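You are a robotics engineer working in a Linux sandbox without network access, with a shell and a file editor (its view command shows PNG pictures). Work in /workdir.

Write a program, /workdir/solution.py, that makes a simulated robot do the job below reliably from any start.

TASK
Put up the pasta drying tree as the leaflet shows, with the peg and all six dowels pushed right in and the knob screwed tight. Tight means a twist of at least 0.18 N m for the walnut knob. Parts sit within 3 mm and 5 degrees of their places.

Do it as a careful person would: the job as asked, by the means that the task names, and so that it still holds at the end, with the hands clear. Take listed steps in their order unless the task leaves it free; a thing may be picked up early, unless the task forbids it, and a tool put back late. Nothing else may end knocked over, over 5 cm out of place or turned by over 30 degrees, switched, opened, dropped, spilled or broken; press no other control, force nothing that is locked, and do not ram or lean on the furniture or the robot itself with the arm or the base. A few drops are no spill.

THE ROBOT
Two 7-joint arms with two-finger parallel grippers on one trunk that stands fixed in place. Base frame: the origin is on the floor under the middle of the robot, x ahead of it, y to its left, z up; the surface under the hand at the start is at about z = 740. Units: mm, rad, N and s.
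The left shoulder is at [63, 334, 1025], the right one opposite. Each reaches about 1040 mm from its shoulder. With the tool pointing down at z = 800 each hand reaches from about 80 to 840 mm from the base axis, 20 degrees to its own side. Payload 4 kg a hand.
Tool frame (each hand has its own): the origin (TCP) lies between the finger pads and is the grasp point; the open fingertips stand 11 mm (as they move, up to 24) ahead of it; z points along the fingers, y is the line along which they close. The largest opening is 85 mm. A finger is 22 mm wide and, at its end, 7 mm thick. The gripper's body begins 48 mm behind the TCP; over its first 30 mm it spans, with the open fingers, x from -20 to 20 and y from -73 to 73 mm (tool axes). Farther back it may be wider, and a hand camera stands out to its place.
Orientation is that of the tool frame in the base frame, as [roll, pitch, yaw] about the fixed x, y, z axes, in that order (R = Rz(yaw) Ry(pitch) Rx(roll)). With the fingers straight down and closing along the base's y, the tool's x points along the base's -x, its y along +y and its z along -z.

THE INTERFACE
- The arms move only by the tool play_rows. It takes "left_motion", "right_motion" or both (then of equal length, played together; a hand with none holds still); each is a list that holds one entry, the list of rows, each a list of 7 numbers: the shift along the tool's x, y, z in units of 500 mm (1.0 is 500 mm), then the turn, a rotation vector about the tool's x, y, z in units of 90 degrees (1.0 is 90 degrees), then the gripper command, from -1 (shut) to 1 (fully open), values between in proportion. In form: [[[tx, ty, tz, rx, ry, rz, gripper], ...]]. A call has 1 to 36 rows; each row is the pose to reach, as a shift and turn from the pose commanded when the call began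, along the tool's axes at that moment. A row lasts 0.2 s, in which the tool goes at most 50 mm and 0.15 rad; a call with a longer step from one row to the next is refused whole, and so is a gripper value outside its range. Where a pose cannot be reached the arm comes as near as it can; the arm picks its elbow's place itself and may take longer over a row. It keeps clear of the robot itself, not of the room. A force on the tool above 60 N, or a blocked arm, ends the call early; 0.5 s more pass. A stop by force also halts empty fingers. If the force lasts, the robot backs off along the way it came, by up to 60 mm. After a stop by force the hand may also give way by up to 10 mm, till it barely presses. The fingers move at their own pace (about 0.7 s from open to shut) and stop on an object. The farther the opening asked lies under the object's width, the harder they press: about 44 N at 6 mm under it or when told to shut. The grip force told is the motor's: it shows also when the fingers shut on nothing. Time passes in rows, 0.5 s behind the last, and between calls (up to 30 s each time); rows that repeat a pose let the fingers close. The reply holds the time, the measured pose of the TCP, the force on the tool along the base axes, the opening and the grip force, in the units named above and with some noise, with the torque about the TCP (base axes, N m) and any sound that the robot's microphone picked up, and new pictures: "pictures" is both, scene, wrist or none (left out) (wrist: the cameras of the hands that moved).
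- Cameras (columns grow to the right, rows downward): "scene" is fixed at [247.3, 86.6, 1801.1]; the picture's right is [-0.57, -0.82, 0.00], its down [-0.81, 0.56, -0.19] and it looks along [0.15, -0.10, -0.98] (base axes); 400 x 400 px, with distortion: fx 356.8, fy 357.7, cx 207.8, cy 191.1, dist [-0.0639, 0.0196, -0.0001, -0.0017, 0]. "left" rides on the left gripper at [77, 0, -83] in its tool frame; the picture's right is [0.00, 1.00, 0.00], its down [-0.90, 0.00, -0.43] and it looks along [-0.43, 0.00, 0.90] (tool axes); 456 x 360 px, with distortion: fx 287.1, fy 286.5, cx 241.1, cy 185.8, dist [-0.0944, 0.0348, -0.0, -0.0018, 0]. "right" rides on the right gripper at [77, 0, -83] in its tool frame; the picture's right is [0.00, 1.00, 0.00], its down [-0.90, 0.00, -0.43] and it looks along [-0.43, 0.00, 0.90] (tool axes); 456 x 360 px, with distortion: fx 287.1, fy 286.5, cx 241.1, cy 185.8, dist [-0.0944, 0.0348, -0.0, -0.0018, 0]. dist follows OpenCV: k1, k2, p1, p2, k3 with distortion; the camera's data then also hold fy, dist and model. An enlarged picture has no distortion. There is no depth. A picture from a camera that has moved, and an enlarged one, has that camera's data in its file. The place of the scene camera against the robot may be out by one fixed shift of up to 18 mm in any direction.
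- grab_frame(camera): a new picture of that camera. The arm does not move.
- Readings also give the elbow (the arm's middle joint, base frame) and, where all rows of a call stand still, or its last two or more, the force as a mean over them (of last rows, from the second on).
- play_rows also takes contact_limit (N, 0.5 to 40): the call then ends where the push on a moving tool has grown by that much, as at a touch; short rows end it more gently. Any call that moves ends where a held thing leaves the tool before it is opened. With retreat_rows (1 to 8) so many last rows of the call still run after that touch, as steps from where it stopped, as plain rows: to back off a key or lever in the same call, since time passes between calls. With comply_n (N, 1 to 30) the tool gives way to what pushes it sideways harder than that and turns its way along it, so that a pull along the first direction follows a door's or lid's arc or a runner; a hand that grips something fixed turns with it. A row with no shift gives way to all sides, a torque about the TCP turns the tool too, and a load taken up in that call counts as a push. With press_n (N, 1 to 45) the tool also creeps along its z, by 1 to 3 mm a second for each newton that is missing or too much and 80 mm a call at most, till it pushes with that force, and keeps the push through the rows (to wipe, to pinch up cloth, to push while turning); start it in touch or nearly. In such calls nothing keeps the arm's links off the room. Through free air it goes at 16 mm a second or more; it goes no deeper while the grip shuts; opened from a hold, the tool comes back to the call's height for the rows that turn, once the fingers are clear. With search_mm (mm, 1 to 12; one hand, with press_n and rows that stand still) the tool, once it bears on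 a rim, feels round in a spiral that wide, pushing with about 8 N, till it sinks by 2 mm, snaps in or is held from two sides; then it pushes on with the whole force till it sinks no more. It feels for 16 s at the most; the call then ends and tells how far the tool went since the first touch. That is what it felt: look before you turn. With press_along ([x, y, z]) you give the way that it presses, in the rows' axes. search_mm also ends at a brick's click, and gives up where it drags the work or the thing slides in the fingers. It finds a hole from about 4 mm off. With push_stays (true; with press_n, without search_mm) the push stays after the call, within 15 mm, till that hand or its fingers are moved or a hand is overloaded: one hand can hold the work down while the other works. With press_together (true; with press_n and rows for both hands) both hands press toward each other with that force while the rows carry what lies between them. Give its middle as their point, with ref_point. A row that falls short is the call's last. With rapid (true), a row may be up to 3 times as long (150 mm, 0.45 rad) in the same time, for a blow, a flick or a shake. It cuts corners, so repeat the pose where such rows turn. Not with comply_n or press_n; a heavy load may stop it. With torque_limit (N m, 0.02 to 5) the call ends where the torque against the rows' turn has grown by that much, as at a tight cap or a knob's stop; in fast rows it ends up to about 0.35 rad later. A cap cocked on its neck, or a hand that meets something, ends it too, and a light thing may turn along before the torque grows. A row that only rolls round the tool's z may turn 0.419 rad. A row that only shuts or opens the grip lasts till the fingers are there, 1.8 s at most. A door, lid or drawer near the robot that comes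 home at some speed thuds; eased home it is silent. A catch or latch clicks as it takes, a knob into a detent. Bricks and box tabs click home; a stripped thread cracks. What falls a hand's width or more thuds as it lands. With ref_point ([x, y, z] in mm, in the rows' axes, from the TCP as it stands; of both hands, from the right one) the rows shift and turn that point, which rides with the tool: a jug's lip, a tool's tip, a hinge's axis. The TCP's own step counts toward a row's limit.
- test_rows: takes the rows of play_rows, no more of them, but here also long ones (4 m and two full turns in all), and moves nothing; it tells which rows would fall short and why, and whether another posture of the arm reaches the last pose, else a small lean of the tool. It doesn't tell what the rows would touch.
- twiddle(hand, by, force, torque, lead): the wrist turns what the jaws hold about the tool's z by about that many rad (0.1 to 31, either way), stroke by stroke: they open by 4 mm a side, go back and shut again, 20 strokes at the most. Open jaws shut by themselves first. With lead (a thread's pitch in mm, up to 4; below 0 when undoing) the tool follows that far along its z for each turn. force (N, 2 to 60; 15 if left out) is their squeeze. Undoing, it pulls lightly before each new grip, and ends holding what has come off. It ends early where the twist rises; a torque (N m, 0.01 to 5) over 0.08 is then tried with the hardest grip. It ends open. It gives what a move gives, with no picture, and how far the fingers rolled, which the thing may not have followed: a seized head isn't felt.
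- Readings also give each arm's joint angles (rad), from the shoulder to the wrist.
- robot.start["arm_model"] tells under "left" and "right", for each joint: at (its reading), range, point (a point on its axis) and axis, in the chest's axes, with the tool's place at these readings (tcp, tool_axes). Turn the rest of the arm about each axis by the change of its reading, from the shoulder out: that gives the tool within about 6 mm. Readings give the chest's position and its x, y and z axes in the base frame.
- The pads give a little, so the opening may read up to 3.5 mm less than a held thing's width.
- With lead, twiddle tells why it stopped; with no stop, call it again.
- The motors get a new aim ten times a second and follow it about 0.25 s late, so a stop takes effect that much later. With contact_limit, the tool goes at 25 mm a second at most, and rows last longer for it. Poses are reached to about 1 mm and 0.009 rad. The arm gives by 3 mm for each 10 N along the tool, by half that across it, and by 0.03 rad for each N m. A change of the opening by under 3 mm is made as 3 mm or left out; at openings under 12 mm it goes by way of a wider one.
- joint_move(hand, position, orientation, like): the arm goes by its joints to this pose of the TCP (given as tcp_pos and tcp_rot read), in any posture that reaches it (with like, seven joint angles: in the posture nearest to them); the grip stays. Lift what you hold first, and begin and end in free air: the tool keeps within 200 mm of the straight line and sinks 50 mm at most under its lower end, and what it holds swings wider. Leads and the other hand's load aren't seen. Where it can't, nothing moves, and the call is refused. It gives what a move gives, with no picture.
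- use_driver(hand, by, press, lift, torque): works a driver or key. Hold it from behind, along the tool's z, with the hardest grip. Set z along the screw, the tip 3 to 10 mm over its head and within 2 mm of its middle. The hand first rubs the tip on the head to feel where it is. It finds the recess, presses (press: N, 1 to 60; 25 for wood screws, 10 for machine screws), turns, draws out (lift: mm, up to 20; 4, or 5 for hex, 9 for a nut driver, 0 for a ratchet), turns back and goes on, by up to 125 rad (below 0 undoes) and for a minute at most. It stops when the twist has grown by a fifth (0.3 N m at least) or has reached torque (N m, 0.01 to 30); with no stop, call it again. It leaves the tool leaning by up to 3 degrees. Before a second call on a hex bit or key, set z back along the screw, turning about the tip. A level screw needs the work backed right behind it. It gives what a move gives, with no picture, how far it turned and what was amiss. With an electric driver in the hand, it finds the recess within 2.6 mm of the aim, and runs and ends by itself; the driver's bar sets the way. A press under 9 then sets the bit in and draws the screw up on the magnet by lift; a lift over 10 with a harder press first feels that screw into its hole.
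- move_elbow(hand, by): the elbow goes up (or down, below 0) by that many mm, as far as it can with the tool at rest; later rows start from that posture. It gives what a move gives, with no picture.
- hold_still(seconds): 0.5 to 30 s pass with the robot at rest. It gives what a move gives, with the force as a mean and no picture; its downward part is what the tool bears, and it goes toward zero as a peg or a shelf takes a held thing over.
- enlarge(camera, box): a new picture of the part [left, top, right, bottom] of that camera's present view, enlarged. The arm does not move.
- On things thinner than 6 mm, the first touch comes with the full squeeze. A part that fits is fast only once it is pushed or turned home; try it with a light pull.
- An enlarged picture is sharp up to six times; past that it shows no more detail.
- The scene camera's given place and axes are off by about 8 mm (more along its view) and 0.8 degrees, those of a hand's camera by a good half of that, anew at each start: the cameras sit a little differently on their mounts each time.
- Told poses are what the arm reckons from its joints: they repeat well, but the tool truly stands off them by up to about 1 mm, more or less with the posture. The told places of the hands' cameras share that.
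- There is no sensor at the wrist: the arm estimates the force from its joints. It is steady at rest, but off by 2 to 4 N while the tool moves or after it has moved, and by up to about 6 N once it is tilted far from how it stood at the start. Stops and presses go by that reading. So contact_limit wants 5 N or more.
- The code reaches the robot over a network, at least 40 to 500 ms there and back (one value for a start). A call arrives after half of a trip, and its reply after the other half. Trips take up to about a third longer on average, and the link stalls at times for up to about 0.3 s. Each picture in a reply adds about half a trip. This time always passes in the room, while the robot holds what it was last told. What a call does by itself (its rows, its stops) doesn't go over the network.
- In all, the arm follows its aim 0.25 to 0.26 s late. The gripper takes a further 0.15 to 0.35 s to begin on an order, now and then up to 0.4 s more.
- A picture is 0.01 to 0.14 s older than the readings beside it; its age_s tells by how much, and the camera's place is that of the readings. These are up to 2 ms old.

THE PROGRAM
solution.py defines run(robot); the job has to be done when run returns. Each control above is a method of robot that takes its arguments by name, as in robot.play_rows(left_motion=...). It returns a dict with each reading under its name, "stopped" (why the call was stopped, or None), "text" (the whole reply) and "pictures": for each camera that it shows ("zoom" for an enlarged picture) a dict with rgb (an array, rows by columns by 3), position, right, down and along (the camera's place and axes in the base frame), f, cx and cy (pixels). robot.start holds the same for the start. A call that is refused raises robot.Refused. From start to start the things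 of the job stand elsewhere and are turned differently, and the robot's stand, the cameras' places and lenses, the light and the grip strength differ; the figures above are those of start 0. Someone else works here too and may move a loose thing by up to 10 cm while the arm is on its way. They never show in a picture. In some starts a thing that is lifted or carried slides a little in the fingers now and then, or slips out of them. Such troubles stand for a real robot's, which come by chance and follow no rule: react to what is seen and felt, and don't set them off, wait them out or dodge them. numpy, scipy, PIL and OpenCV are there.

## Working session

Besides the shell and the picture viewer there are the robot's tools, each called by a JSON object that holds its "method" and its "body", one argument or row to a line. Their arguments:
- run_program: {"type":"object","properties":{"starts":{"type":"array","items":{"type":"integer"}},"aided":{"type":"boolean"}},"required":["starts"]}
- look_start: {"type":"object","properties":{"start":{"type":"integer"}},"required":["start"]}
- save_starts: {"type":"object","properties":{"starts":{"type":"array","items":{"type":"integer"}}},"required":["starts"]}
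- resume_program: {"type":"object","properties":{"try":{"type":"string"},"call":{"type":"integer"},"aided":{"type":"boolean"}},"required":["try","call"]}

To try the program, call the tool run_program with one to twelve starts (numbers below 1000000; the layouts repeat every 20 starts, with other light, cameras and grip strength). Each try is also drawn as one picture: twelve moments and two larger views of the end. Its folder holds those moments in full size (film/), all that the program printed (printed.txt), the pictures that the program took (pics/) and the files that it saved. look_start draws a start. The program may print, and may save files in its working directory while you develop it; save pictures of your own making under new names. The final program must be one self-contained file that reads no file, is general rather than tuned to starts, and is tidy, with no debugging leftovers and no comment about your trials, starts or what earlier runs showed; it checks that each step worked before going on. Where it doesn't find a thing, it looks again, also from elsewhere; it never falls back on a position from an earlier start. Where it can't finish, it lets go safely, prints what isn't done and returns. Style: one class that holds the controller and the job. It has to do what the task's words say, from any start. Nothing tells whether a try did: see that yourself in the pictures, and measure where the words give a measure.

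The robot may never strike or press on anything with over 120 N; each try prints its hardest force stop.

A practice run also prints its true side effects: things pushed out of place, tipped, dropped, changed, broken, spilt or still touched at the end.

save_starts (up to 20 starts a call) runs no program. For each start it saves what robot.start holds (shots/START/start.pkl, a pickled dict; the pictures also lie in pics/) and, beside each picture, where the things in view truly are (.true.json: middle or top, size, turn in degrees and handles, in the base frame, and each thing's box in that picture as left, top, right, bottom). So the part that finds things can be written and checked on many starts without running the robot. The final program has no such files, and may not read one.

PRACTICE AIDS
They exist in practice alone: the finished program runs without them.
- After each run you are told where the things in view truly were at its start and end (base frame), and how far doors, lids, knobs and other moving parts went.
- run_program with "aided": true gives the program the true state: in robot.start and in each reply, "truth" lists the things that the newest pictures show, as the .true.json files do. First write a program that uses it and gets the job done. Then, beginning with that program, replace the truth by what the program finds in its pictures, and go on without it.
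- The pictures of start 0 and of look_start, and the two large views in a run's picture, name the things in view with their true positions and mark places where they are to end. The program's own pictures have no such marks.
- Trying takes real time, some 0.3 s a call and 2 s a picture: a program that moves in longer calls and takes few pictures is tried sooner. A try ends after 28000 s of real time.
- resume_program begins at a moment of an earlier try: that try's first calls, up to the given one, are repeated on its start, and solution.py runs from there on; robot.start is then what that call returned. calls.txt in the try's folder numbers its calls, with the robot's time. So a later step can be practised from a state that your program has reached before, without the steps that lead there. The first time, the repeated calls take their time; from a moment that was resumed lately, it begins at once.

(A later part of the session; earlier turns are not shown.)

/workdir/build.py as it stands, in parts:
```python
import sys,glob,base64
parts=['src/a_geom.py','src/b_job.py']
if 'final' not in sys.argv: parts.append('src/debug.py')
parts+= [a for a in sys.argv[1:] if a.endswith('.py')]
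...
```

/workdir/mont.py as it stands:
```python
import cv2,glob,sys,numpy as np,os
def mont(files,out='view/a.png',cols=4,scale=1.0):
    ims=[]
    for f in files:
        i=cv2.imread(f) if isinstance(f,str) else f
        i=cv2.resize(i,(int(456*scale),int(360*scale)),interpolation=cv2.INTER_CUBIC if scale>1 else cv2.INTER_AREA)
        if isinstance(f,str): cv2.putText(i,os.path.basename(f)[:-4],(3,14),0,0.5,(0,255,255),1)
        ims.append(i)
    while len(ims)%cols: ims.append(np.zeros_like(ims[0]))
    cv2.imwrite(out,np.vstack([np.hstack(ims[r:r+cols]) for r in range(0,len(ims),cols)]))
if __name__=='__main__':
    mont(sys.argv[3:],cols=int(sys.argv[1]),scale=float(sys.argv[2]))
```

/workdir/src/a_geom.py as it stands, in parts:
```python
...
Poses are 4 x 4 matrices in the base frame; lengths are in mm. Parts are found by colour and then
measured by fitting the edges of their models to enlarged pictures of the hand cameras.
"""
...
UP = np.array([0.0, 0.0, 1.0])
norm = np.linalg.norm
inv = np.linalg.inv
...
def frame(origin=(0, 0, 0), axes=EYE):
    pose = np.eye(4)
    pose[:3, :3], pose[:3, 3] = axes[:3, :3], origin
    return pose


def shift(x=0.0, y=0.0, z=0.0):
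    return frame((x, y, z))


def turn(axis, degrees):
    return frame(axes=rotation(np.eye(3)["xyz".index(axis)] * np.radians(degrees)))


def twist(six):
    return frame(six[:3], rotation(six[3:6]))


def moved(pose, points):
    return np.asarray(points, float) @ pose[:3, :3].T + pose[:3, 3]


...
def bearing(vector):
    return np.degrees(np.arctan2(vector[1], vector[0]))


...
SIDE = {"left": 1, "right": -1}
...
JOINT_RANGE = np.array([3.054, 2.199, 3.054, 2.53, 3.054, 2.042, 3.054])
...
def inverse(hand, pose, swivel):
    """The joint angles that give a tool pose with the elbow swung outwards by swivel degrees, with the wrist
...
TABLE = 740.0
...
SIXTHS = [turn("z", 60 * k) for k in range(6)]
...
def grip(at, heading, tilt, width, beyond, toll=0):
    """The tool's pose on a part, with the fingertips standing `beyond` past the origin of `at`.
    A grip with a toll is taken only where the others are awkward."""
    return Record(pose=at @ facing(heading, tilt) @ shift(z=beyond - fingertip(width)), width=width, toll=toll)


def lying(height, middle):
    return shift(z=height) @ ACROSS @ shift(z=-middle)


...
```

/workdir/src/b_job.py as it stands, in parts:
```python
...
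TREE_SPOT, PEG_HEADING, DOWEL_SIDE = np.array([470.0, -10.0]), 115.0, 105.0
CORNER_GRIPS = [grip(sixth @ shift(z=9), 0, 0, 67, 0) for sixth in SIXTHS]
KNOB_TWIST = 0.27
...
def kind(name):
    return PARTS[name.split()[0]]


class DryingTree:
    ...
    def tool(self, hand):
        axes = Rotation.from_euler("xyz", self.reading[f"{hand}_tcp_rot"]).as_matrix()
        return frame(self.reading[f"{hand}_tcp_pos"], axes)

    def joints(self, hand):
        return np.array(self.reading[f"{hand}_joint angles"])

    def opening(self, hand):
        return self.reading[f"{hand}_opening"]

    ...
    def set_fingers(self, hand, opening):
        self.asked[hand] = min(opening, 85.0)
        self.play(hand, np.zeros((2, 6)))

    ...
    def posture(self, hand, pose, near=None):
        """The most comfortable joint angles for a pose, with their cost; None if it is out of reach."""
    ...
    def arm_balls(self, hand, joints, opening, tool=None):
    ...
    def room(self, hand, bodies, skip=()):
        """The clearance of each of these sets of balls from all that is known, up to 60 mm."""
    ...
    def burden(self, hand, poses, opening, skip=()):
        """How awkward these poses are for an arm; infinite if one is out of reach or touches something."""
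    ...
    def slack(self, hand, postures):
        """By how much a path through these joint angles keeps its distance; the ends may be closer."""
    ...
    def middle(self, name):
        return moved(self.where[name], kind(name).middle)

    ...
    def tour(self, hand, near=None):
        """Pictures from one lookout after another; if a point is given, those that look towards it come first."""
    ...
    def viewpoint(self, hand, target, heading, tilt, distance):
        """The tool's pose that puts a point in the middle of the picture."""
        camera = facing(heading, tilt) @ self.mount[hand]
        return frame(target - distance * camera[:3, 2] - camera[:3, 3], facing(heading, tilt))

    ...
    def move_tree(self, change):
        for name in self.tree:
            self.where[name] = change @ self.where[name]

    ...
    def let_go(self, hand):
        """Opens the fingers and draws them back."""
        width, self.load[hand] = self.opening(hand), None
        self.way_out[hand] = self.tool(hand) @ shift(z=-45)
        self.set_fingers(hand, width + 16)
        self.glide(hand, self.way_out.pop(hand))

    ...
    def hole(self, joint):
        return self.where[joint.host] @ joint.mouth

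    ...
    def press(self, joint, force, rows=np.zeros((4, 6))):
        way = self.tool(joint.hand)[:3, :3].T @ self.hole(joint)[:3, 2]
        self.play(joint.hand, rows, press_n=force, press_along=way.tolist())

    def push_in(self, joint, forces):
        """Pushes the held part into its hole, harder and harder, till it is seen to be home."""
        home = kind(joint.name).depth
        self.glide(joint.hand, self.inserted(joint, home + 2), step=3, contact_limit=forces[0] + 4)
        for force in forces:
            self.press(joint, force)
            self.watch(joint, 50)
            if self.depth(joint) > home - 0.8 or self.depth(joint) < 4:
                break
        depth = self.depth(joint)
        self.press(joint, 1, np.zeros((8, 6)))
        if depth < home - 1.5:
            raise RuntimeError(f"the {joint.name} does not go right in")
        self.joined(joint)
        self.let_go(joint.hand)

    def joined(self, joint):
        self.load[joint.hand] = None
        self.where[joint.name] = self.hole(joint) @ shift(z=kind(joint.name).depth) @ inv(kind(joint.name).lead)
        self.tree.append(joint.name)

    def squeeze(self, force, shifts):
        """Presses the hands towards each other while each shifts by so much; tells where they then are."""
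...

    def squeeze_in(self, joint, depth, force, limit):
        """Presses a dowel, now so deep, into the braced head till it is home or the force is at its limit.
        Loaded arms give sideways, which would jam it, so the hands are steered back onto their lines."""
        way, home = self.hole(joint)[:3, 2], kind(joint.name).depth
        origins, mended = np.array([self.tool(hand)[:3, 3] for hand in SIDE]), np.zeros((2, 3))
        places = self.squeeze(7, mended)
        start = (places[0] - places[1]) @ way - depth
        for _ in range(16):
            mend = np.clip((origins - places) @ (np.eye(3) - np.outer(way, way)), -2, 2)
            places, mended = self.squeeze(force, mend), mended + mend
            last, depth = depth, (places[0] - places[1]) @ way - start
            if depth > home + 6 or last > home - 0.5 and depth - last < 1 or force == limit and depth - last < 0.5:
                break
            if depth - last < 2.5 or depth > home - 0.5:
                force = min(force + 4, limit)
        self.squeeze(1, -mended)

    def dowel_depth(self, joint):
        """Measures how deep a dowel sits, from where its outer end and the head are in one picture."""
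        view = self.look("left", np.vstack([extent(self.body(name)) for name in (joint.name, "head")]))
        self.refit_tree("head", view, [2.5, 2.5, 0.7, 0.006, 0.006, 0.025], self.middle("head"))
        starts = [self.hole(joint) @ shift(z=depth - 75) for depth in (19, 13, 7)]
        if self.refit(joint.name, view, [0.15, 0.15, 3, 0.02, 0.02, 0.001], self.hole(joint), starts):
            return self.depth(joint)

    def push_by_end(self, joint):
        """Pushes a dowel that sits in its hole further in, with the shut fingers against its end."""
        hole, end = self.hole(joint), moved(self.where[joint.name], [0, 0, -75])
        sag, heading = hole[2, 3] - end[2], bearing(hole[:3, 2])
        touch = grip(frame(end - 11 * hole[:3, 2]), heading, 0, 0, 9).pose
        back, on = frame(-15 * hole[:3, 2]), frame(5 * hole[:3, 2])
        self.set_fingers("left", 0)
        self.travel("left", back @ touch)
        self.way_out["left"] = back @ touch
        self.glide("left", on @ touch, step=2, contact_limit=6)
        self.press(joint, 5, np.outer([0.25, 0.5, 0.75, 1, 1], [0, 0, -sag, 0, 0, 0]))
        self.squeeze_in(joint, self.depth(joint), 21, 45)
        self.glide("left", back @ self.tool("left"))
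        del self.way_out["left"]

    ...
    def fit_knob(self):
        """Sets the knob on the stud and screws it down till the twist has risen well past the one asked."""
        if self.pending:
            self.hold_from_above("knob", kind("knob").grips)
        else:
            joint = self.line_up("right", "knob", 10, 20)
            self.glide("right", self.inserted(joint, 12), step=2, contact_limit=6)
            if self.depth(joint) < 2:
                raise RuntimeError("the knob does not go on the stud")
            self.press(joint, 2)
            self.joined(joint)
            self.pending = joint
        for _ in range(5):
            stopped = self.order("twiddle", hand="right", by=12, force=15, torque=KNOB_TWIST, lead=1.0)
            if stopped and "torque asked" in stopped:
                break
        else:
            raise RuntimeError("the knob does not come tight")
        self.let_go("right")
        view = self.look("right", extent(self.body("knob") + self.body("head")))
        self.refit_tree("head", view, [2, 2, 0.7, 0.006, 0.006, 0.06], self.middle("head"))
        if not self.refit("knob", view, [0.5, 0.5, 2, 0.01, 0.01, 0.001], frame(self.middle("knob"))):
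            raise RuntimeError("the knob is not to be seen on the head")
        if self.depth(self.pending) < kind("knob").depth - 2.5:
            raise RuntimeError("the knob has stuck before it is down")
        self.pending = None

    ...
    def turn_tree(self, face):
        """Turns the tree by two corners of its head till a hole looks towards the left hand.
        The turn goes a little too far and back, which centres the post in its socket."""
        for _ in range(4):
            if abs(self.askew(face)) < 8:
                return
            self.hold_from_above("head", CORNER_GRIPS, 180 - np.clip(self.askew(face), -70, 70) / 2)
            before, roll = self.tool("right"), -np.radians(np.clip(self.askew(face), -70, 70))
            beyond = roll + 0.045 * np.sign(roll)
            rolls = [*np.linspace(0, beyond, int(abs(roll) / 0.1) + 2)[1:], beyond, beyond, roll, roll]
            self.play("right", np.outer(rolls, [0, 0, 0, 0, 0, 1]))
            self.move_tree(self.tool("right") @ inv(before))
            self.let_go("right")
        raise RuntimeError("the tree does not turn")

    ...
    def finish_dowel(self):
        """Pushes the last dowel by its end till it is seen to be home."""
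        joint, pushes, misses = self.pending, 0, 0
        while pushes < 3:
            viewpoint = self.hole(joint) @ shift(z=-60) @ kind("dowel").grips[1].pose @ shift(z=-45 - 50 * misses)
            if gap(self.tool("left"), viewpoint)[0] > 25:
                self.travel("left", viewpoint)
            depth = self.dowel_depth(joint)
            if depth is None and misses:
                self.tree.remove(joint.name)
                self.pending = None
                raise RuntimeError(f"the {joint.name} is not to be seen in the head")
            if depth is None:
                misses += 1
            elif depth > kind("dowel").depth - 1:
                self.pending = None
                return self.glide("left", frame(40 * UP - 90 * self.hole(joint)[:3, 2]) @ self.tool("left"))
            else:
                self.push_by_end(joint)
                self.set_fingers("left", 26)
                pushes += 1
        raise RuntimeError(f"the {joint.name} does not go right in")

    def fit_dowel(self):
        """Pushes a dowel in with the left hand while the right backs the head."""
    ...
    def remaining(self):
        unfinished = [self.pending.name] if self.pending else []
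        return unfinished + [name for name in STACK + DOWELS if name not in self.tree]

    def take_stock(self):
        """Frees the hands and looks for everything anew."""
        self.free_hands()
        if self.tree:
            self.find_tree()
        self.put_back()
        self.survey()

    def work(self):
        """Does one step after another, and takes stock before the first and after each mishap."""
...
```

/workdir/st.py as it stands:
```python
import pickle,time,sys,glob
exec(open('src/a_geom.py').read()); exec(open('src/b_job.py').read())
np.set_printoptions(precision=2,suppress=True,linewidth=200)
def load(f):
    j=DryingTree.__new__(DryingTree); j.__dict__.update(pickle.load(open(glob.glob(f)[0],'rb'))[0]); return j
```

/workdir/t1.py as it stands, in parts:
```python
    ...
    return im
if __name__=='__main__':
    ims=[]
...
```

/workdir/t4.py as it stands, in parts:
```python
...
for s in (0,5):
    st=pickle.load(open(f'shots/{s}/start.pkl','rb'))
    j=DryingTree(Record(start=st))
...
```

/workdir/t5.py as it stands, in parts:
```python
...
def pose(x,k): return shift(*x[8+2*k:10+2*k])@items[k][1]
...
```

View /workdir/runs/021_start7/film.png

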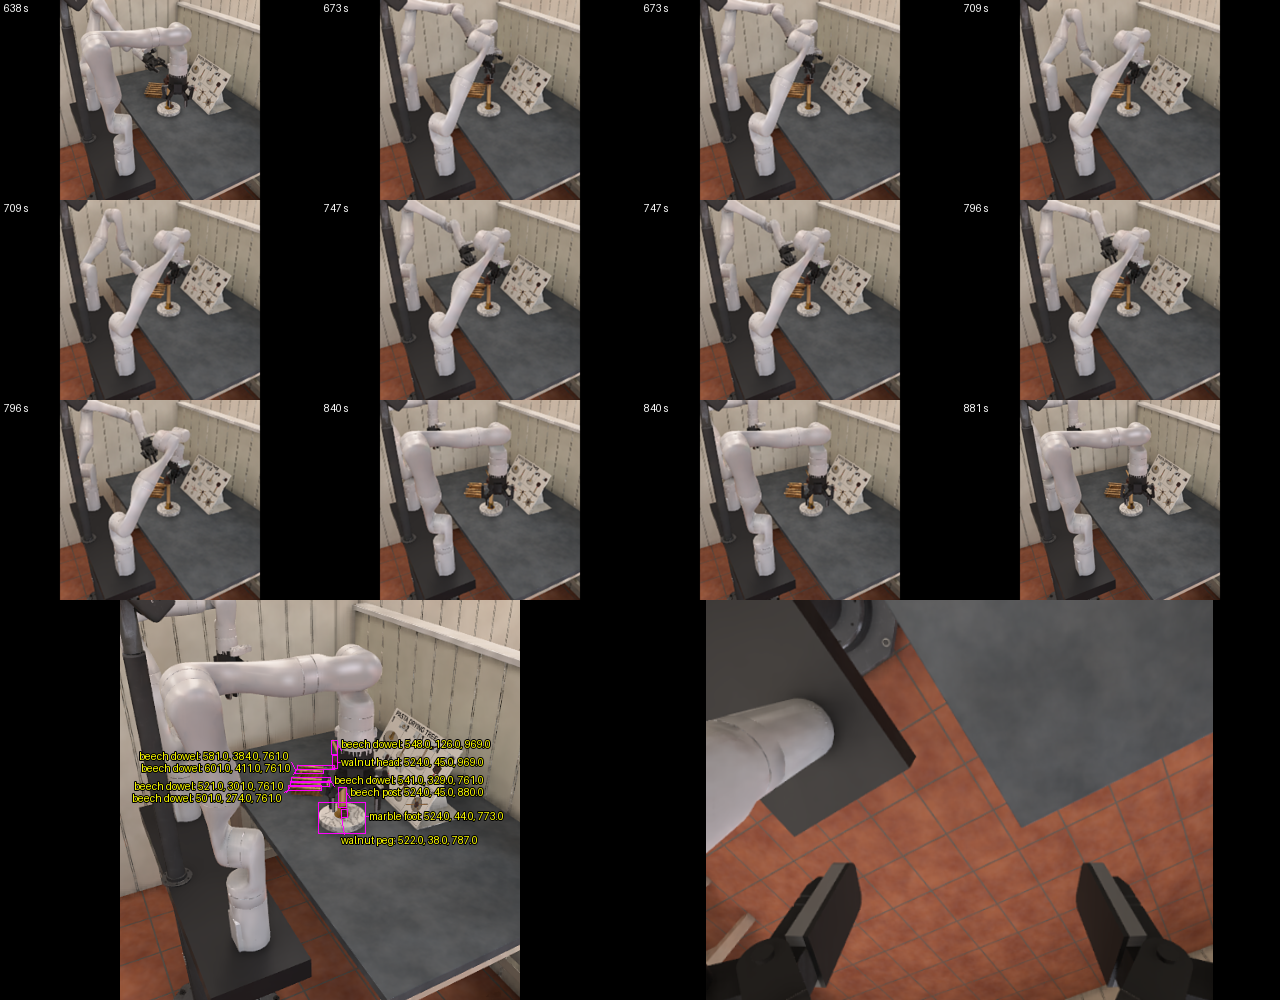

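```bash
cd /workdir && grep -n "#23[1-6] \|#24[2-9] \|#25[01] " runs/021_start7/log.txt | cut -c1-220; python3 mont.py 2 1.4 runs/021_start7/o212.jpg runs/021_start7/o233.jpg runs/021_start7/o245.jpg runs/021_start7/o266.jpg
```

```text
43:      #231 l play [468.9, 186.4, 983.0] F[0.3, 1.1, -0.1] T[-0.45, -0.02, 0.07] op 10.0/39 
44:      fit #233 dowel 1 True score 0.89 at [476.5 158.4 969.8] moved [-0.6  0.1 -0. ] rot [-0.1 -0.  -0.2]
45:      fit #233 head True score 0.79 at [506.7  49.4 968.8] moved [-1.1 -0.7 -0.6] rot [-0.1 -0.1 -0.3]
46:      #234 l play [468.6, 185.6, 981.8] F[0.6, 1.0, 0.1] T[-0.39, 0.09, 0.03] op 10.0/38 
47:    #235 l play [471.9, 173.6, 982.1] F[0.7, 2.0, 0.1] T[-0.51, 0.32, 0.03] op 10.0/39 {'contact_limit': 6.0} stopped in row 9 (left hand): TOUCH
50:      #236 l play [473.5, 171.5, 982.2] F[-1.4, 7.5, 0.3] T[-0.53, 0.19, 0.04] op 10.0/39 {'press_n': 7.0, 'press_together': 1.0, 'ref_point': [0.0, 0.0, 0.0]}
63:      #242 l play [472.7, 172.0, 982.6] F[1.0, 1.6, 0.5] T[-0.27, 0.11, -0.06] op 26.4/0 
64:      #243 l play [464.5, 199.7, 1015.4] F[0.8, 0.6, 0.8] T[-0.22, 0.09, -0.14] op 26.4/0 
66:    fit #245 head True score 0.72 at [507.   49.2 968.7] moved [ 0.3 -0.2 -0.1] rot [-0.1 -0.  -0.3]
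67:    fit #245 dowel 1 True score 0.90 at [480.6 142.9 968.4] moved [-3.8 11.8 -0.1] rot [-0.1 -0.   0.5]
70:      #246 l play [464.5, 199.6, 1015.3] F[0.8, 0.7, 0.8] T[-0.2, 0.08, -0.14] op 0.0/31 
72:      #250 l play [458.3, 223.4, 983.7] F[0.1, 4.0, -0.4] T[-0.06, 0.48, 0.17] op 0.0/29 {'contact_limit': 6.0}
73:      #251 l play [458.2, 222.7, 984.7] F[-0.5, 4.5, -0.9] T[-0.09, 0.36, 0.02] op 0.0/29 {'press_n': 5.0}
```

View /workdir/view/a.png

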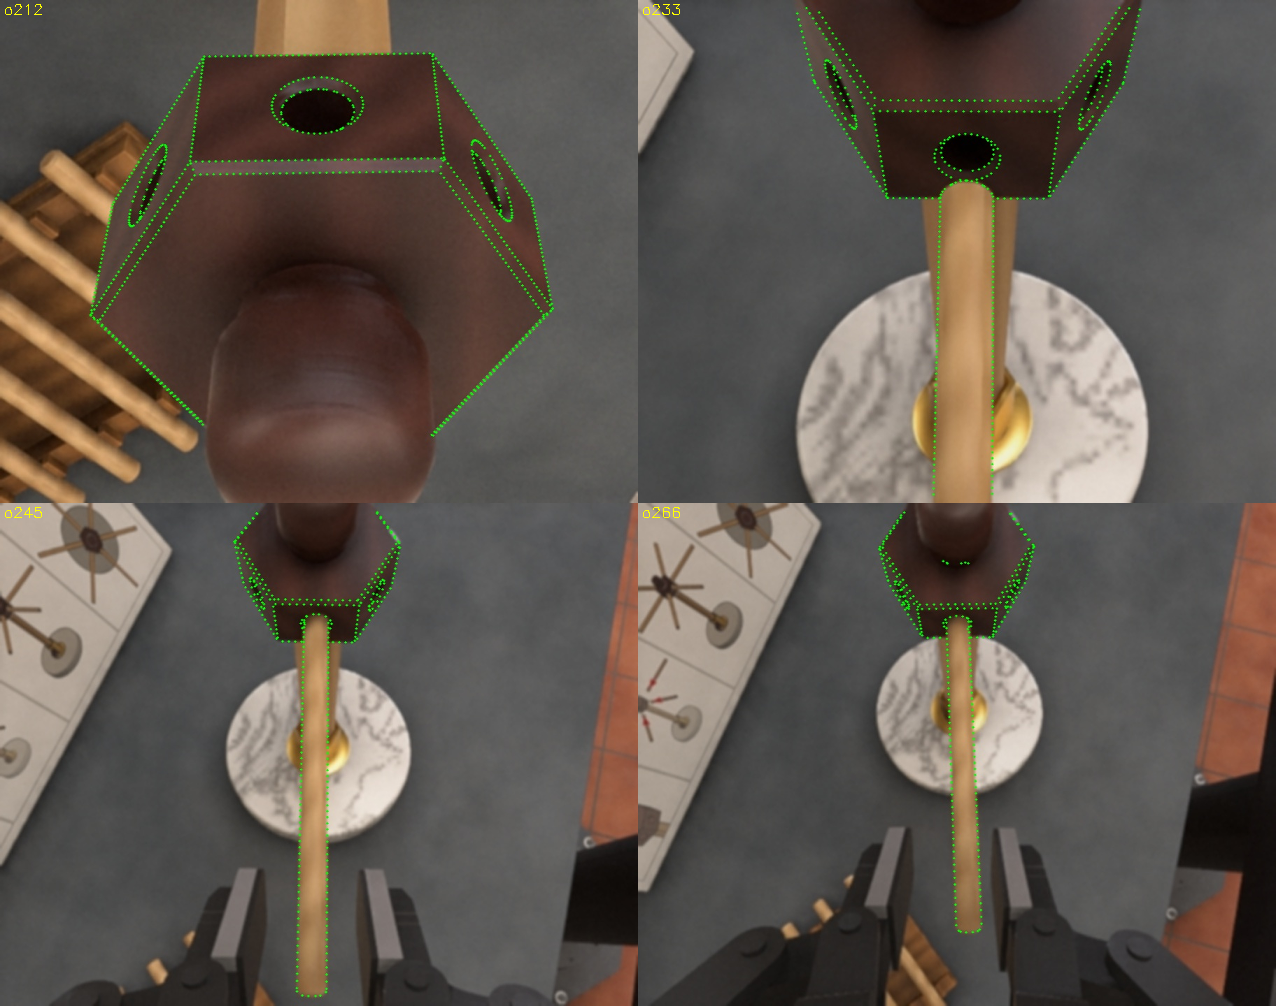

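```bash
cd /workdir && cat > ed.py <<'E'
class Ed:
    def __init__(s,f): s.f=f; s.s=open(f).read()
    def sub(s,start,end,new):
        a=s.s.index(start); b=s.s.index(end,a) if end else len(s.s)
        s.s=s.s[:a]+new+s.s[b:]; s.w()
    def rep(s,a,b):
        assert s.s.count(a)==1,(s.s.count(a),a)
        s.s=s.s.replace(a,b); s.w()
    def w(s): open(s.f,'w').write(s.s)
J=Ed('src/b_job.py'); G=Ed('src/a_geom.py'); D=Ed('src/debug.py')
E
python3 - <<'E'
from ed import *
J.rep('CORNER_GRIPS = [grip(sixth @ shift(z=9), 0, 0, 67, 0) for sixth in SIXTHS]','ABOVE_DOWELS = [grip(sixth @ shift(z=19.3), 90, 0, 58, 0) for sixth in SIXTHS]')
J.rep('"head", CORNER_GRIPS,','"head", ABOVE_DOWELS,')
J.rep('by two corners of its head till','by its head till')
J.rep('''            self.move_tree(self.tool("right") @ inv(before))
            self.let_go("right")''','''            if abs(self.opening("right") - width) > 2:
                raise RuntimeError("the head has slipped in the fingers")
            self.move_tree(self.tool("right") @ inv(before))
            self.let_go("right")''')
J.rep('''            before, roll = self.tool("right"), -np.radians''','''            before, width = self.tool("right"), self.opening("right")
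            roll = -np.radians''')
J.sub('    def squeeze_in(self','    def dowel_depth','''    def squeeze_in(self, joint, depth, force, limit):
        """Presses a dowel, now so deep, into the braced head; tells whether it was felt to come home.
        Loaded arms give sideways, which would jam it, so the hands are steered back onto their lines."""
        way, home = self.hole(joint)[:3, 2], kind(joint.name).depth
        places = origins = np.array([self.tool(hand)[:3, 3] for hand in SIDE])
        start, mended, moving_force = (places[0] - places[1]) @ way - depth, np.zeros((2, 3)), 0
        for _ in range(16):
            mend = np.clip((origins - places) @ (np.eye(3) - np.outer(way, way)), -2, 2)
            places, mended = self.squeeze(force, mend), mended + mend
            last, depth = depth, (places[0] - places[1]) @ way - start
            moving_force = force if depth - last > 0.7 else moving_force
            felt = depth > home - 1 and force > moving_force + 3
            if felt or depth > home + 6 or force == limit and depth - last < 0.5:
                break
            if depth - last < 2.5 or depth > home - 1:
                force = min(force + 4, limit)
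        self.squeeze(1, -mended)
        return felt

''')
J.rep('''        self.press(joint, 5, np.outer([0.25, 0.5, 0.75, 1, 1], [0, 0, -sag, 0, 0, 0]))
        self.squeeze_in(joint, self.depth(joint), 21, 45)
''','''        self.squeeze(7, [sag * UP, 0 * UP])
        joint.felt = self.squeeze_in(joint, self.depth(joint), 21, 45)
''')
J.rep('''        depth = self.depth(joint)
        if depth < 3:
            raise RuntimeError(f"the {joint.name} does not go into its hole")
        self.joined(joint)
        self.pending = joint
        self.squeeze_in(joint, depth, 14, 0.6 * self.reading["left_gripper_force"])
''','''        self.squeeze(7, np.zeros((2, 3)))
        depth = self.depth(joint)
        if depth < 4.5:
            raise RuntimeError(f"the {joint.name} does not go into its hole")
        self.joined(joint)
        self.pending, joint.felt = joint, False
        joint.felt = self.squeeze_in(joint, depth, 14, 0.6 * self.reading["left_gripper_force"])
''')
J.rep('''depth > kind("dowel").depth - 1:''','''depth > kind("dowel").depth - (1.5 if joint.felt or pushes > 1 else 0.2):''')
J.rep('''kind("dowel").grips[1].pose @ shift(z=-45 - 50 * misses)''','''kind("dowel").grips[0].pose @ shift(z=-50 - 50 * misses)''')
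J.rep('''        while pushes < 3:
''','''        while True:
''')
J.rep('''            else:
                self.push_by_end(joint)
                self.set_fingers("left", 26)
                pushes += 1
        raise RuntimeError(f"the {joint.name} does not go right in")
''','''            elif pushes == 3:
                raise RuntimeError(f"the {joint.name} does not go right in")
            else:
                self.push_by_end(joint)
                self.set_fingers("left", 26)
                pushes += 1
''')
E
python3 - <<'E'
import json,glob
for t in json.load(open('shots/7/pics/000_scene.true.json'))['things']: print(t)
E
cat t5.py | head -40
```

```text
{'name': 'marble foot', 'centre': [507.0, 45.0, 773.0], 'size': [160.0, 160.0, 66.0], 'yaw': 124.0, 'tilt': 0, 'foot_top_z': [740.0, 806.0], 'box': [194, 203, 241, 234]}
{'name': 'beech post', 'centre': [582.0, -229.0, 751.0], 'size': [25.0, 22.0, 228.0], 'yaw': -18.0, 'tilt': 90, 'foot_top_z': [740.0, 762.0], 'box': [267, 233, 292, 280]}
{'name': 'walnut peg', 'centre': [331.0, -193.0, 748.0], 'size': [16.0, 62.0, 16.0], 'yaw': 178.0, 'tilt': 0, 'foot_top_z': [740.0, 756.0], 'box': [197, 266, 209, 281]}
{'name': 'walnut head', 'centre': [393.0, -126.0, 753.0], 'size': [67.0, 58.0, 26.0], 'yaw': 175.0, 'tilt': 0, 'foot_top_z': [740.0, 766.0], 'box': [201, 246, 221, 265]}
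{'name': 'beech dowel', 'centre': [601.0, 411.0, 761.0], 'size': [150.0, 10.0, 10.0], 'yaw': -36.0, 'tilt': 6, 'foot_top_z': [755.0, 766.0], 'box': [190, 166, 214, 169]}
{'name': 'beech dowel', 'centre': [581.0, 384.0, 761.0], 'size': [150.0, 10.0, 10.0], 'yaw': -36.0, 'tilt': 6, 'foot_top_z': [755.0, 766.0], 'box': [188, 169, 213, 174]}
{'name': 'beech dowel', 'centre': [561.0, 356.0, 761.0], 'size': [150.0, 10.0, 10.0], 'yaw': -36.0, 'tilt': 6, 'foot_top_z': [755.0, 766.0], 'box': [186, 174, 211, 178]}
{'name': 'beech dowel', 'centre': [541.0, 329.0, 761.0], 'size': [150.0, 10.0, 10.0], 'yaw': -36.0, 'tilt': 6, 'foot_top_z': [755.0, 766.0], 'box': [184, 178, 210, 182]}
{'name': 'beech dowel', 'centre': [521.0, 301.0, 761.0], 'size': [150.0, 10.0, 10.0], 'yaw': -36.0, 'tilt': 6, 'foot_top_z': [755.0, 766.0], 'box': [182, 182, 209, 186]}
{'name': 'beech dowel', 'centre': [501.0, 274.0, 761.0], 'size': [150.0, 10.0, 10.0], 'yaw': -36.0, 'tilt': 6, 'foot_top_z': [755.0, 766.0], 'box': [179, 186, 207, 190]}
{'name': 'walnut knob', 'centre': [404.0, -261.0, 754.0], 'size': [30.0, 30.0, 29.0], 'yaw': -126.0, 'tilt': 0, 'foot_top_z': [740.0, 769.0], 'box': [230, 272, 241, 285]}
{'name': 'dowel rest', 'centre': [551.0, 342.0, 750.0], 'size': [210.0, 120.0, 21.0], 'yaw': -126.0, 'tilt': 0, 'foot_top_z': [740.0, 761.0], 'box': [176, 169, 210, 196]}
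{'name': 'leaflet', 'centre': [827.0, 79.0, 873.0], 'size': [420.0, 193.0, 265.0], 'yaw': -94.0, 'tilt': 0, 'foot_top_z': [740.0, 1005.0], 'box': [241, 108, 343, 230]}
from st import *
import t1,json
from mont import mont
V,W=pickle.load(open('runs/011_start7/views.pkl','rb'))
v=V[0]; r=fit(HEAD,[v],W['head'],[2,2,1,.01,.01,.04],W['head'])
items=[(v,r.pose@shift(z=26),0.1)]
D=pickle.load(open('runs/005_start7/data.pkl','rb'))
HE=t1.MOUNT@twist(np.array([2.379,-0.203,-3.404,-0.00365,-0.0001,-0.0007]))
items.append((t1.mkview(D[13],HE),shift(404.5,-260.7,740),1.5))
j=load('runs/010_start7/state_174*')
def fromrun(R,n,tcp=None):
    p=json.load(open(f'{R}/pics/{n}_zoom.json')); rgb=cv2.imread(f'{R}/pics/{n}_zoom.png')[...,::-1]
    return p,rgb
def shape(p): return [solid(0,[(0,p[0]),(p[1],p[0]+.01),(p[2],p[3]),(p[4],p[3]),(p[5],p[6]),(29,p[7])],rings=[])]
p0=np.array([11,4,7,15,25,27.5,14,11.]); sp=np.array([1,1,2,.3,2,1,1,2])
x=np.r_[p0,np.zeros(2*len(items))]
def pose(x,k): return shift(*x[8+2*k:10+2*k])@items[k][1]
for it in range(8):
    S=[]
    for k,(v,_,_) in enumerate(items):
        pts,uv,n=seen_edges(v,placed(shape(x),pose(x,k)),[])
        off,st=edge_peaks(v,uv,n,7 if it<3 else 4); w=st*np.exp(-.5*(off/(5 if it<3 else 2))**2); b=w.argmax(1); i=np.arange(len(b))
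        S.append((uv+n*off[i,b][:,None],w[i,b]))
    def res(x):
        o=[(x[:8]-p0)/sp]
        for k,(v,_,s) in enumerate(items):
            h=cv2.convexHull(pixels(v,corners(placed(shape(x),pose(x,k))[0]).reshape(-1,3)).astype('float32'))
            o+=[np.array([cv2.pointPolygonTest(h,tuple(map(float,u)),True) for u in S[k][0]])*S[k][1]**.5,x[8+2*k:10+2*k]/s]
        return np.concatenate(o)
    s=least_squares(res,x,loss='soft_l1',jac=lambda x:np.array([(res(x+.05*d)-res(x-.05*d))/.1 for d in np.eye(len(x))]).T,max_nfev=8); x=s.x
print(x,np.std(s.fun))
ims=[]
for k,(v,_,_) in enumerate(items):
    v.rgb=v.smooth.clip(0,255).astype('uint8'); ims.append(t1.overlay(v,[placed(shape(x),pose(x,k))]))
mont(ims,cols=2,scale=1.6)
```

```bash
cd /workdir && cat > dry.py <<'E'
"""kinematic dry run on true layouts"""
from st import *
import json,re,io,contextlib
def layout(s):
    T={}
    for f in glob.glob(f'shots/{s}/pics/*true.json'):
        for t in json.load(open(f))['things']: T[(t['name'],tuple(t['centre']))]=t
    return list(T.values())
class Fake:
    class Refused(Exception): pass
    def __init__(r,s):
        r.start=pickle.load(open(f'shots/{s}/start.pkl','rb')); r.r={k:v for k,v in r.start.items() if k!='pictures'}; r.width={'left':0,'right':0}; r.notes=[]; r.n=0; r.cost=0
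    def put(r,h,T,q):
        r.r=dict(r.r); r.r[h+'_tcp_pos']=T[:3,3].tolist(); r.r[h+'_tcp_rot']=Rotation.from_matrix(T[:3,:3]).as_euler('xyz').tolist(); r.r[h+'_joint angles']=list(q); r.r['stopped']=None; r.r[h+'_gripper_force']=39
    def joint_move(r,hand,position,orientation,like):
        r.n+=1; r.put(hand,frame(position,Rotation.from_euler('xyz',orientation).as_matrix()),like); return r.r
    def play_rows(r,**a):
        r.n+=1
        for h in SIDE:
            if h+'_motion' in a:
                row=np.array(a[h+'_motion'][0][-1]); T=r.job.tool(h)@twist(row[:6]*([500]*3+[np.pi/2]*3)); q=r.job.joints(h)
                opts=[j for sw in range(-15,80,5) for j,e in inverse(h,T,sw) if (abs(j)<JOINT_RANGE).all()]
                if not opts: r.notes.append(f'{h} unreachable {T[:3,3].round()}')
                else:
                    q2=min(opts,key=lambda j:norm(j-q))
                    if abs(q2-q).max()>1.3: r.notes.append(f'{h} jump {abs(q2-q).max():.1f} at {T[:3,3].round()}')
                    q=q2
                r.put(h,T,q); r.r[h+'_opening']=max((row[6]+1)*42.5,r.width[h] if row[6]==-1 else 0)
        return r.r
    def twiddle(r,**a): r.r=dict(r.r,stopped='torque asked',right_opening=38); return r.r
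class Dry(DryingTree):
    def look(s,hand,points=None): s.robot.n+=2; return Record(hand=hand,tool=s.tool(hand))
    def refit(s,*a): return True
    def measure(s,*a): return True
    def coloured(s,*a): return True
    def find_tree(s): pass
    def search(s,hand,names,near=None):
        for k,v in enumerate(s.tour(hand,near)):
            if k: break
        for n in names:
            if n not in s.tree and n not in s.where: s.where[n]=s.truth[n]
    def calibrate(s,hand):
        n=0
        for heading, tilts in ((10, (15, 0)), (-70, (15, 0)), (-160, (-40, -25)), (-240, (5, -15, -30))):
            poses = [s.viewpoint(hand, s.middle("foot"), -heading * SIDE[hand], t, 240) for t in tilts]
            poses = [pose for pose in poses if s.burden(hand, [shift(z=-15) @ pose], 85) < np.inf]
            if poses: s.travel(hand,poses[0]); n+=1
        if n<4: s.robot.notes.append(f'{hand} {n} views')
    def take(s,hand,name,hold):
        s.robot.width[hand]=hold.width; ok=super().take(hand,name,hold)
        if hold.toll: s.robot.notes.append(f'{name} toll')
        return ok
    def hold_tree(s,hand,pose,width): s.robot.width[hand]=width; super().hold_tree(hand,pose,width)
    def push_by_end(s,j): s.robot.width['left']=0; super().push_by_end(j)
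    def squeeze_in(s,*a): return True
    def dowel_depth(s,j):
        j.n=getattr(j,'n',0)+1; return 10 if j.n==1 and len(s.tree) in (6,11) else 19
    def routes(s,hand,pose):
        for r in super().routes(hand,pose):
            s.last=r; yield r
    def travel(s,hand,pose):
        q=s.joints(hand); s.last=None; sl=None
        r=next(s.routes(hand,pose),None)
        if r is not None:
            sl=s.slack(hand,[q]+[j for _,j in r])
            if sl<0: s.robot.notes.append(f'{hand} slack {sl:.0f} to {pose[:3,3].round()} ({len(s.tree)})')
        super().travel(hand,pose)
def make(s,flip,cls=Dry):
    r=Fake(s); j=cls(r); r.job=j; j.truth={}; k=0; rng=np.random.default_rng(s); leaf=None
    for t in layout(s):
        n=t['name'].split()[-1]; at=shift(*t['centre'][:2],TABLE); y=t['yaw']
        if n=='foot': j.truth[n]=at@turn('z',y+90)
        if n in('head','knob'): j.truth[n]=at@turn('z',y+30)
        if n=='post': j.truth[n]=at@turn('z',y+180*(flip&1))@lying(11,114)
        if n=='peg': j.truth[n]=at@turn('z',y+90+180*(flip>>1))@lying(8,9)
        if n=='rest':
            j.truth[n]=at@turn('z',y+90)
            for k in range(6): j.truth[f'dowel {k+1}']=j.truth[n]@shift(0,34*k-85,16)@lying(5,0)
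        if n=='leaflet': leaf=at@turn('z',y+90)
    leaf=shift(850,0,TABLE) if leaf is None else leaf
    edge=moved(leaf,[(-96,y,0) for y in range(-210,211,12)])
    j.backdrop=cKDTree([(x+.45*h,y,TABLE+h) for x,y,_ in edge for h in range(0,290,12)])
    return j
if __name__=='__main__':
    for a in sys.argv[2:]:
        t=time.time(); j=make(int(a),int(sys.argv[1])); o=io.StringIO()
        with contextlib.redirect_stdout(o): j.work()
        print(a,'%.0fs'%(time.time()-t),j.robot.n,j.where['foot'][:2,3].round(),' | '.join(dict.fromkeys(o.getvalue().strip().split('\n'))),list(dict.fromkeys(j.robot.notes)),flush=True)
E
export OMP_NUM_THREADS=1 OPENBLAS_NUM_THREADS=1; (python3 dry.py 0 0 1 2 3 4 5 6 7 8 9 > d_a.txt 2>&1 &  python3 dry.py 3 10 11 12 13 14 15 16 17 18 19 > d_b.txt 2>&1; wait); cat d_a.txt d_b.txt
```

```text
0 14s 97 [521. -22.] Mishap: there is no way to grip the post. | Not done: post, peg, head, knob, dowel 1, dowel 2, dowel 3, dowel 4, dowel 5, dowel 6. []
1 18s 99 [450.  19.] Mishap: there is no way to grip the post. | Not done: post, peg, head, knob, dowel 1, dowel 2, dowel 3, dowel 4, dowel 5, dowel 6. ['right jump 2.3 at [450.  19. 820.]']
2 23s 399 [425. -25.] The tree is up. ['left slack -1 to [ 290.  420. 1130.] (3)', 'left slack -0 to [384. 127. 982.] (6)']
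3 15s 96 [440.  20.] Mishap: there is no way to grip the post. | Not done: post, peg, head, knob, dowel 1, dowel 2, dowel 3, dowel 4, dowel 5, dowel 6. []
4 18s 394 [515.   5.] The tree is up. ['right slack -2 to [ 359. -106.  829.] (2)']
5 19s 391 [517.  -3.] The tree is up. ['right jump 1.5 at [517.  -3. 820.]']
6 25s 149 [ 620. -100.] Mishap: the left hand finds no free way. | Not done: foot, post, peg, head, knob, dowel 1, dowel 2, dowel 3, dowel 4, dowel 5, dowel 6. ['left 3 views', 'left unreachable [ 640.  -68. 1110.]', 'left slack -64 to [ 290.  420. 1130.] (0)']
7 11s 94 [507.  45.] Mishap: there is no way to grip the post. | Not done: post, peg, head, knob, dowel 1, dowel 2, dowel 3, dowel 4, dowel 5, dowel 6. ['left jump 2.7 at [ 429.  334. 1110.]', 'right jump 1.5 at [507.  45. 820.]']
8 13s 96 [461. -31.] Mishap: there is no way to grip the post. | Not done: post, peg, head, knob, dowel 1, dowel 2, dowel 3, dowel 4, dowel 5, dowel 6. ['left jump 2.2 at [ 458.  292. 1110.]', 'right jump 1.5 at [461. -31. 820.]']
9 12s 96 [485.  35.] Mishap: there is no way to grip the post. | Not done: post, peg, head, knob, dowel 1, dowel 2, dowel 3, dowel 4, dowel 5, dowel 6. []
10 22s 398 [484.  18.] The tree is up. ['right jump 1.6 at [484.  18. 820.]']
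11 14s 84 [500. -39.] Mishap: there is no way to grip the post. | Not done: post, peg, head, knob, dowel 1, dowel 2, dowel 3, dowel 4, dowel 5, dowel 6. []
12 7s 94 [440. -40.] Mishap: there is no way to grip the post. | Not done: post, peg, head, knob, dowel 1, dowel 2, dowel 3, dowel 4, dowel 5, dowel 6. []
13 2s 85 [531. 109.] Mishap: the right hand finds no free way. | Not done: foot, post, peg, head, knob, dowel 1, dowel 2, dowel 3, dowel 4, dowel 5, dowel 6. []
14 13s 83 [498.  34.] Mishap: there is no way to grip the post. | Not done: post, peg, head, knob, dowel 1, dowel 2, dowel 3, dowel 4, dowel 5, dowel 6. []
15 34s 304 [425.   5.] Mishap: the left hand finds no free way. | Not done: dowel 2, dowel 3, dowel 4, dowel 5, dowel 6. ['right slack -0 to [519. -91. 829.] (2)']
16 4s 164 [410.  65.] Mishap: there is no way to grip the peg. | Not done: peg, head, knob, dowel 1, dowel 2, dowel 3, dowel 4, dowel 5, dowel 6. []
17 16s 402 [515.   5.] The tree is up. []
18 14s 164 [485.  35.] Mishap: there is no way to grip the peg. | Not done: peg, head, knob, dowel 1, dowel 2, dowel 3, dowel 4, dowel 5, dowel 6. ['left slack -24 to [ 290.  420. 1130.] (0)']
19 15s 99 [499. -37.] Mishap: there is no way to grip the post. | Not done: post, peg, head, knob, dowel 1, dowel 2, dowel 3, dowel 4, dowel 5, dowel 6. ['right jump 2.3 at [499. -37. 820.]']
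```

```bash
cd /workdir && cat > dry2.py <<'E'
from dry import *
import traceback
j=make(int(sys.argv[2]),int(sys.argv[1]))
try:
    j.take_stock()
    while j.remaining(): getattr(j,'fit_'+j.remaining()[0].split()[0])()
    print('ok')
except RuntimeError as e:
    tb=traceback.extract_tb(e.__traceback__); print(e,[(x.name,x.lineno) for x in tb])
    t=e.__traceback__
    while t.tb_next: t=t.tb_next
    L=t.tb_frame.f_locals
    if 'pose' in L:
        h=L['hand']; p=L['pose']; print('from',j.tool(h)[:3,3],j.tool(h)[:3,2],j.joints(h),'to',p[:3,3],p[:3,2],bearing(-p[:3,0]),j.posture(h,p))
        print('foot',j.where['foot'][:3,3],'room at ends',j.room(h,[j.arm_balls(h,j.joints(h),j.opening(h)),j.arm_balls(h,j.posture(h,p).joints,j.opening(h))]) if j.posture(h,p) else None)
E
python3 - <<'E'
from st import *
j=load('runs/009_start7/state_*fit_post*') if glob.glob('runs/009_start7/state_*fit_post*') else load('runs/008_start7/state_*')
print({n:(bearing(p[:3,2]),p[:3,3]) for n,p in j.where.items() if n in('post','peg')})
E
for s in 6 13 15; do python3 dry2.py 1 $s; done
```

```text
{'peg': (np.float64(-91.80050195063734), array([ 328.69, -186.98,  748.  ]))}
the left hand finds no free way [('<module>', 6), ('fit_foot', 860), ('park', 212), ('travel', 67), ('travel', 209)]
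from [639.98 -67.79 896.51] [-0.04 -0.08 -1.  ] [ 0.51  1.2  -0.45  0.3   0.34  1.65 -1.7 ] to [ 290.  420. 1130.] [-0.  0. -1.] 119.99999999999999 namespace(joints=array([-2.32,  0.3 , -2.32,  1.74,  0.22,  1.61,  1.03]), cost=np.float64(0.03703178229061798))
foot [ 620.  -100.   739.5] room at ends [60. 60.]
the right hand finds no free way [('<module>', 6), ('fit_foot', 856), ('calibrate', 47), ('travel', 67), ('travel', 209)]
from [471.08  97.93 886.94] [ 0.25  0.04 -0.97] [ 0.55  0.76 -0.63  1.43  0.75  0.99  1.91] to [509.7  166.08 886.94] [ 0.09 -0.24 -0.97] -70.0 None
foot [531. 109. 740.] room at ends None
the left hand finds no free way [('<module>', 6), ('fit_dowel', 851), ('start_dowel', 810), ('line_up', 595), ('pick', 446), ('travel', 67), ('travel', 209)]
from [ 362.67  222.64 1059.56] [ 0.17 -0.62 -0.77] [-1.73  0.43 -1.86  2.1  -0.3   0.92  1.36] to [551.58 134.4  834.64] [ 0.55 -0.16 -0.82] 164.0 namespace(joints=array([-0.06,  0.69, -0.71,  2.15, -1.12, -0.54,  1.13]), cost=np.float64(0.12478974569829665))
foot [425.  -10.  739.5] room at ends [23.84  4.2 ]
```

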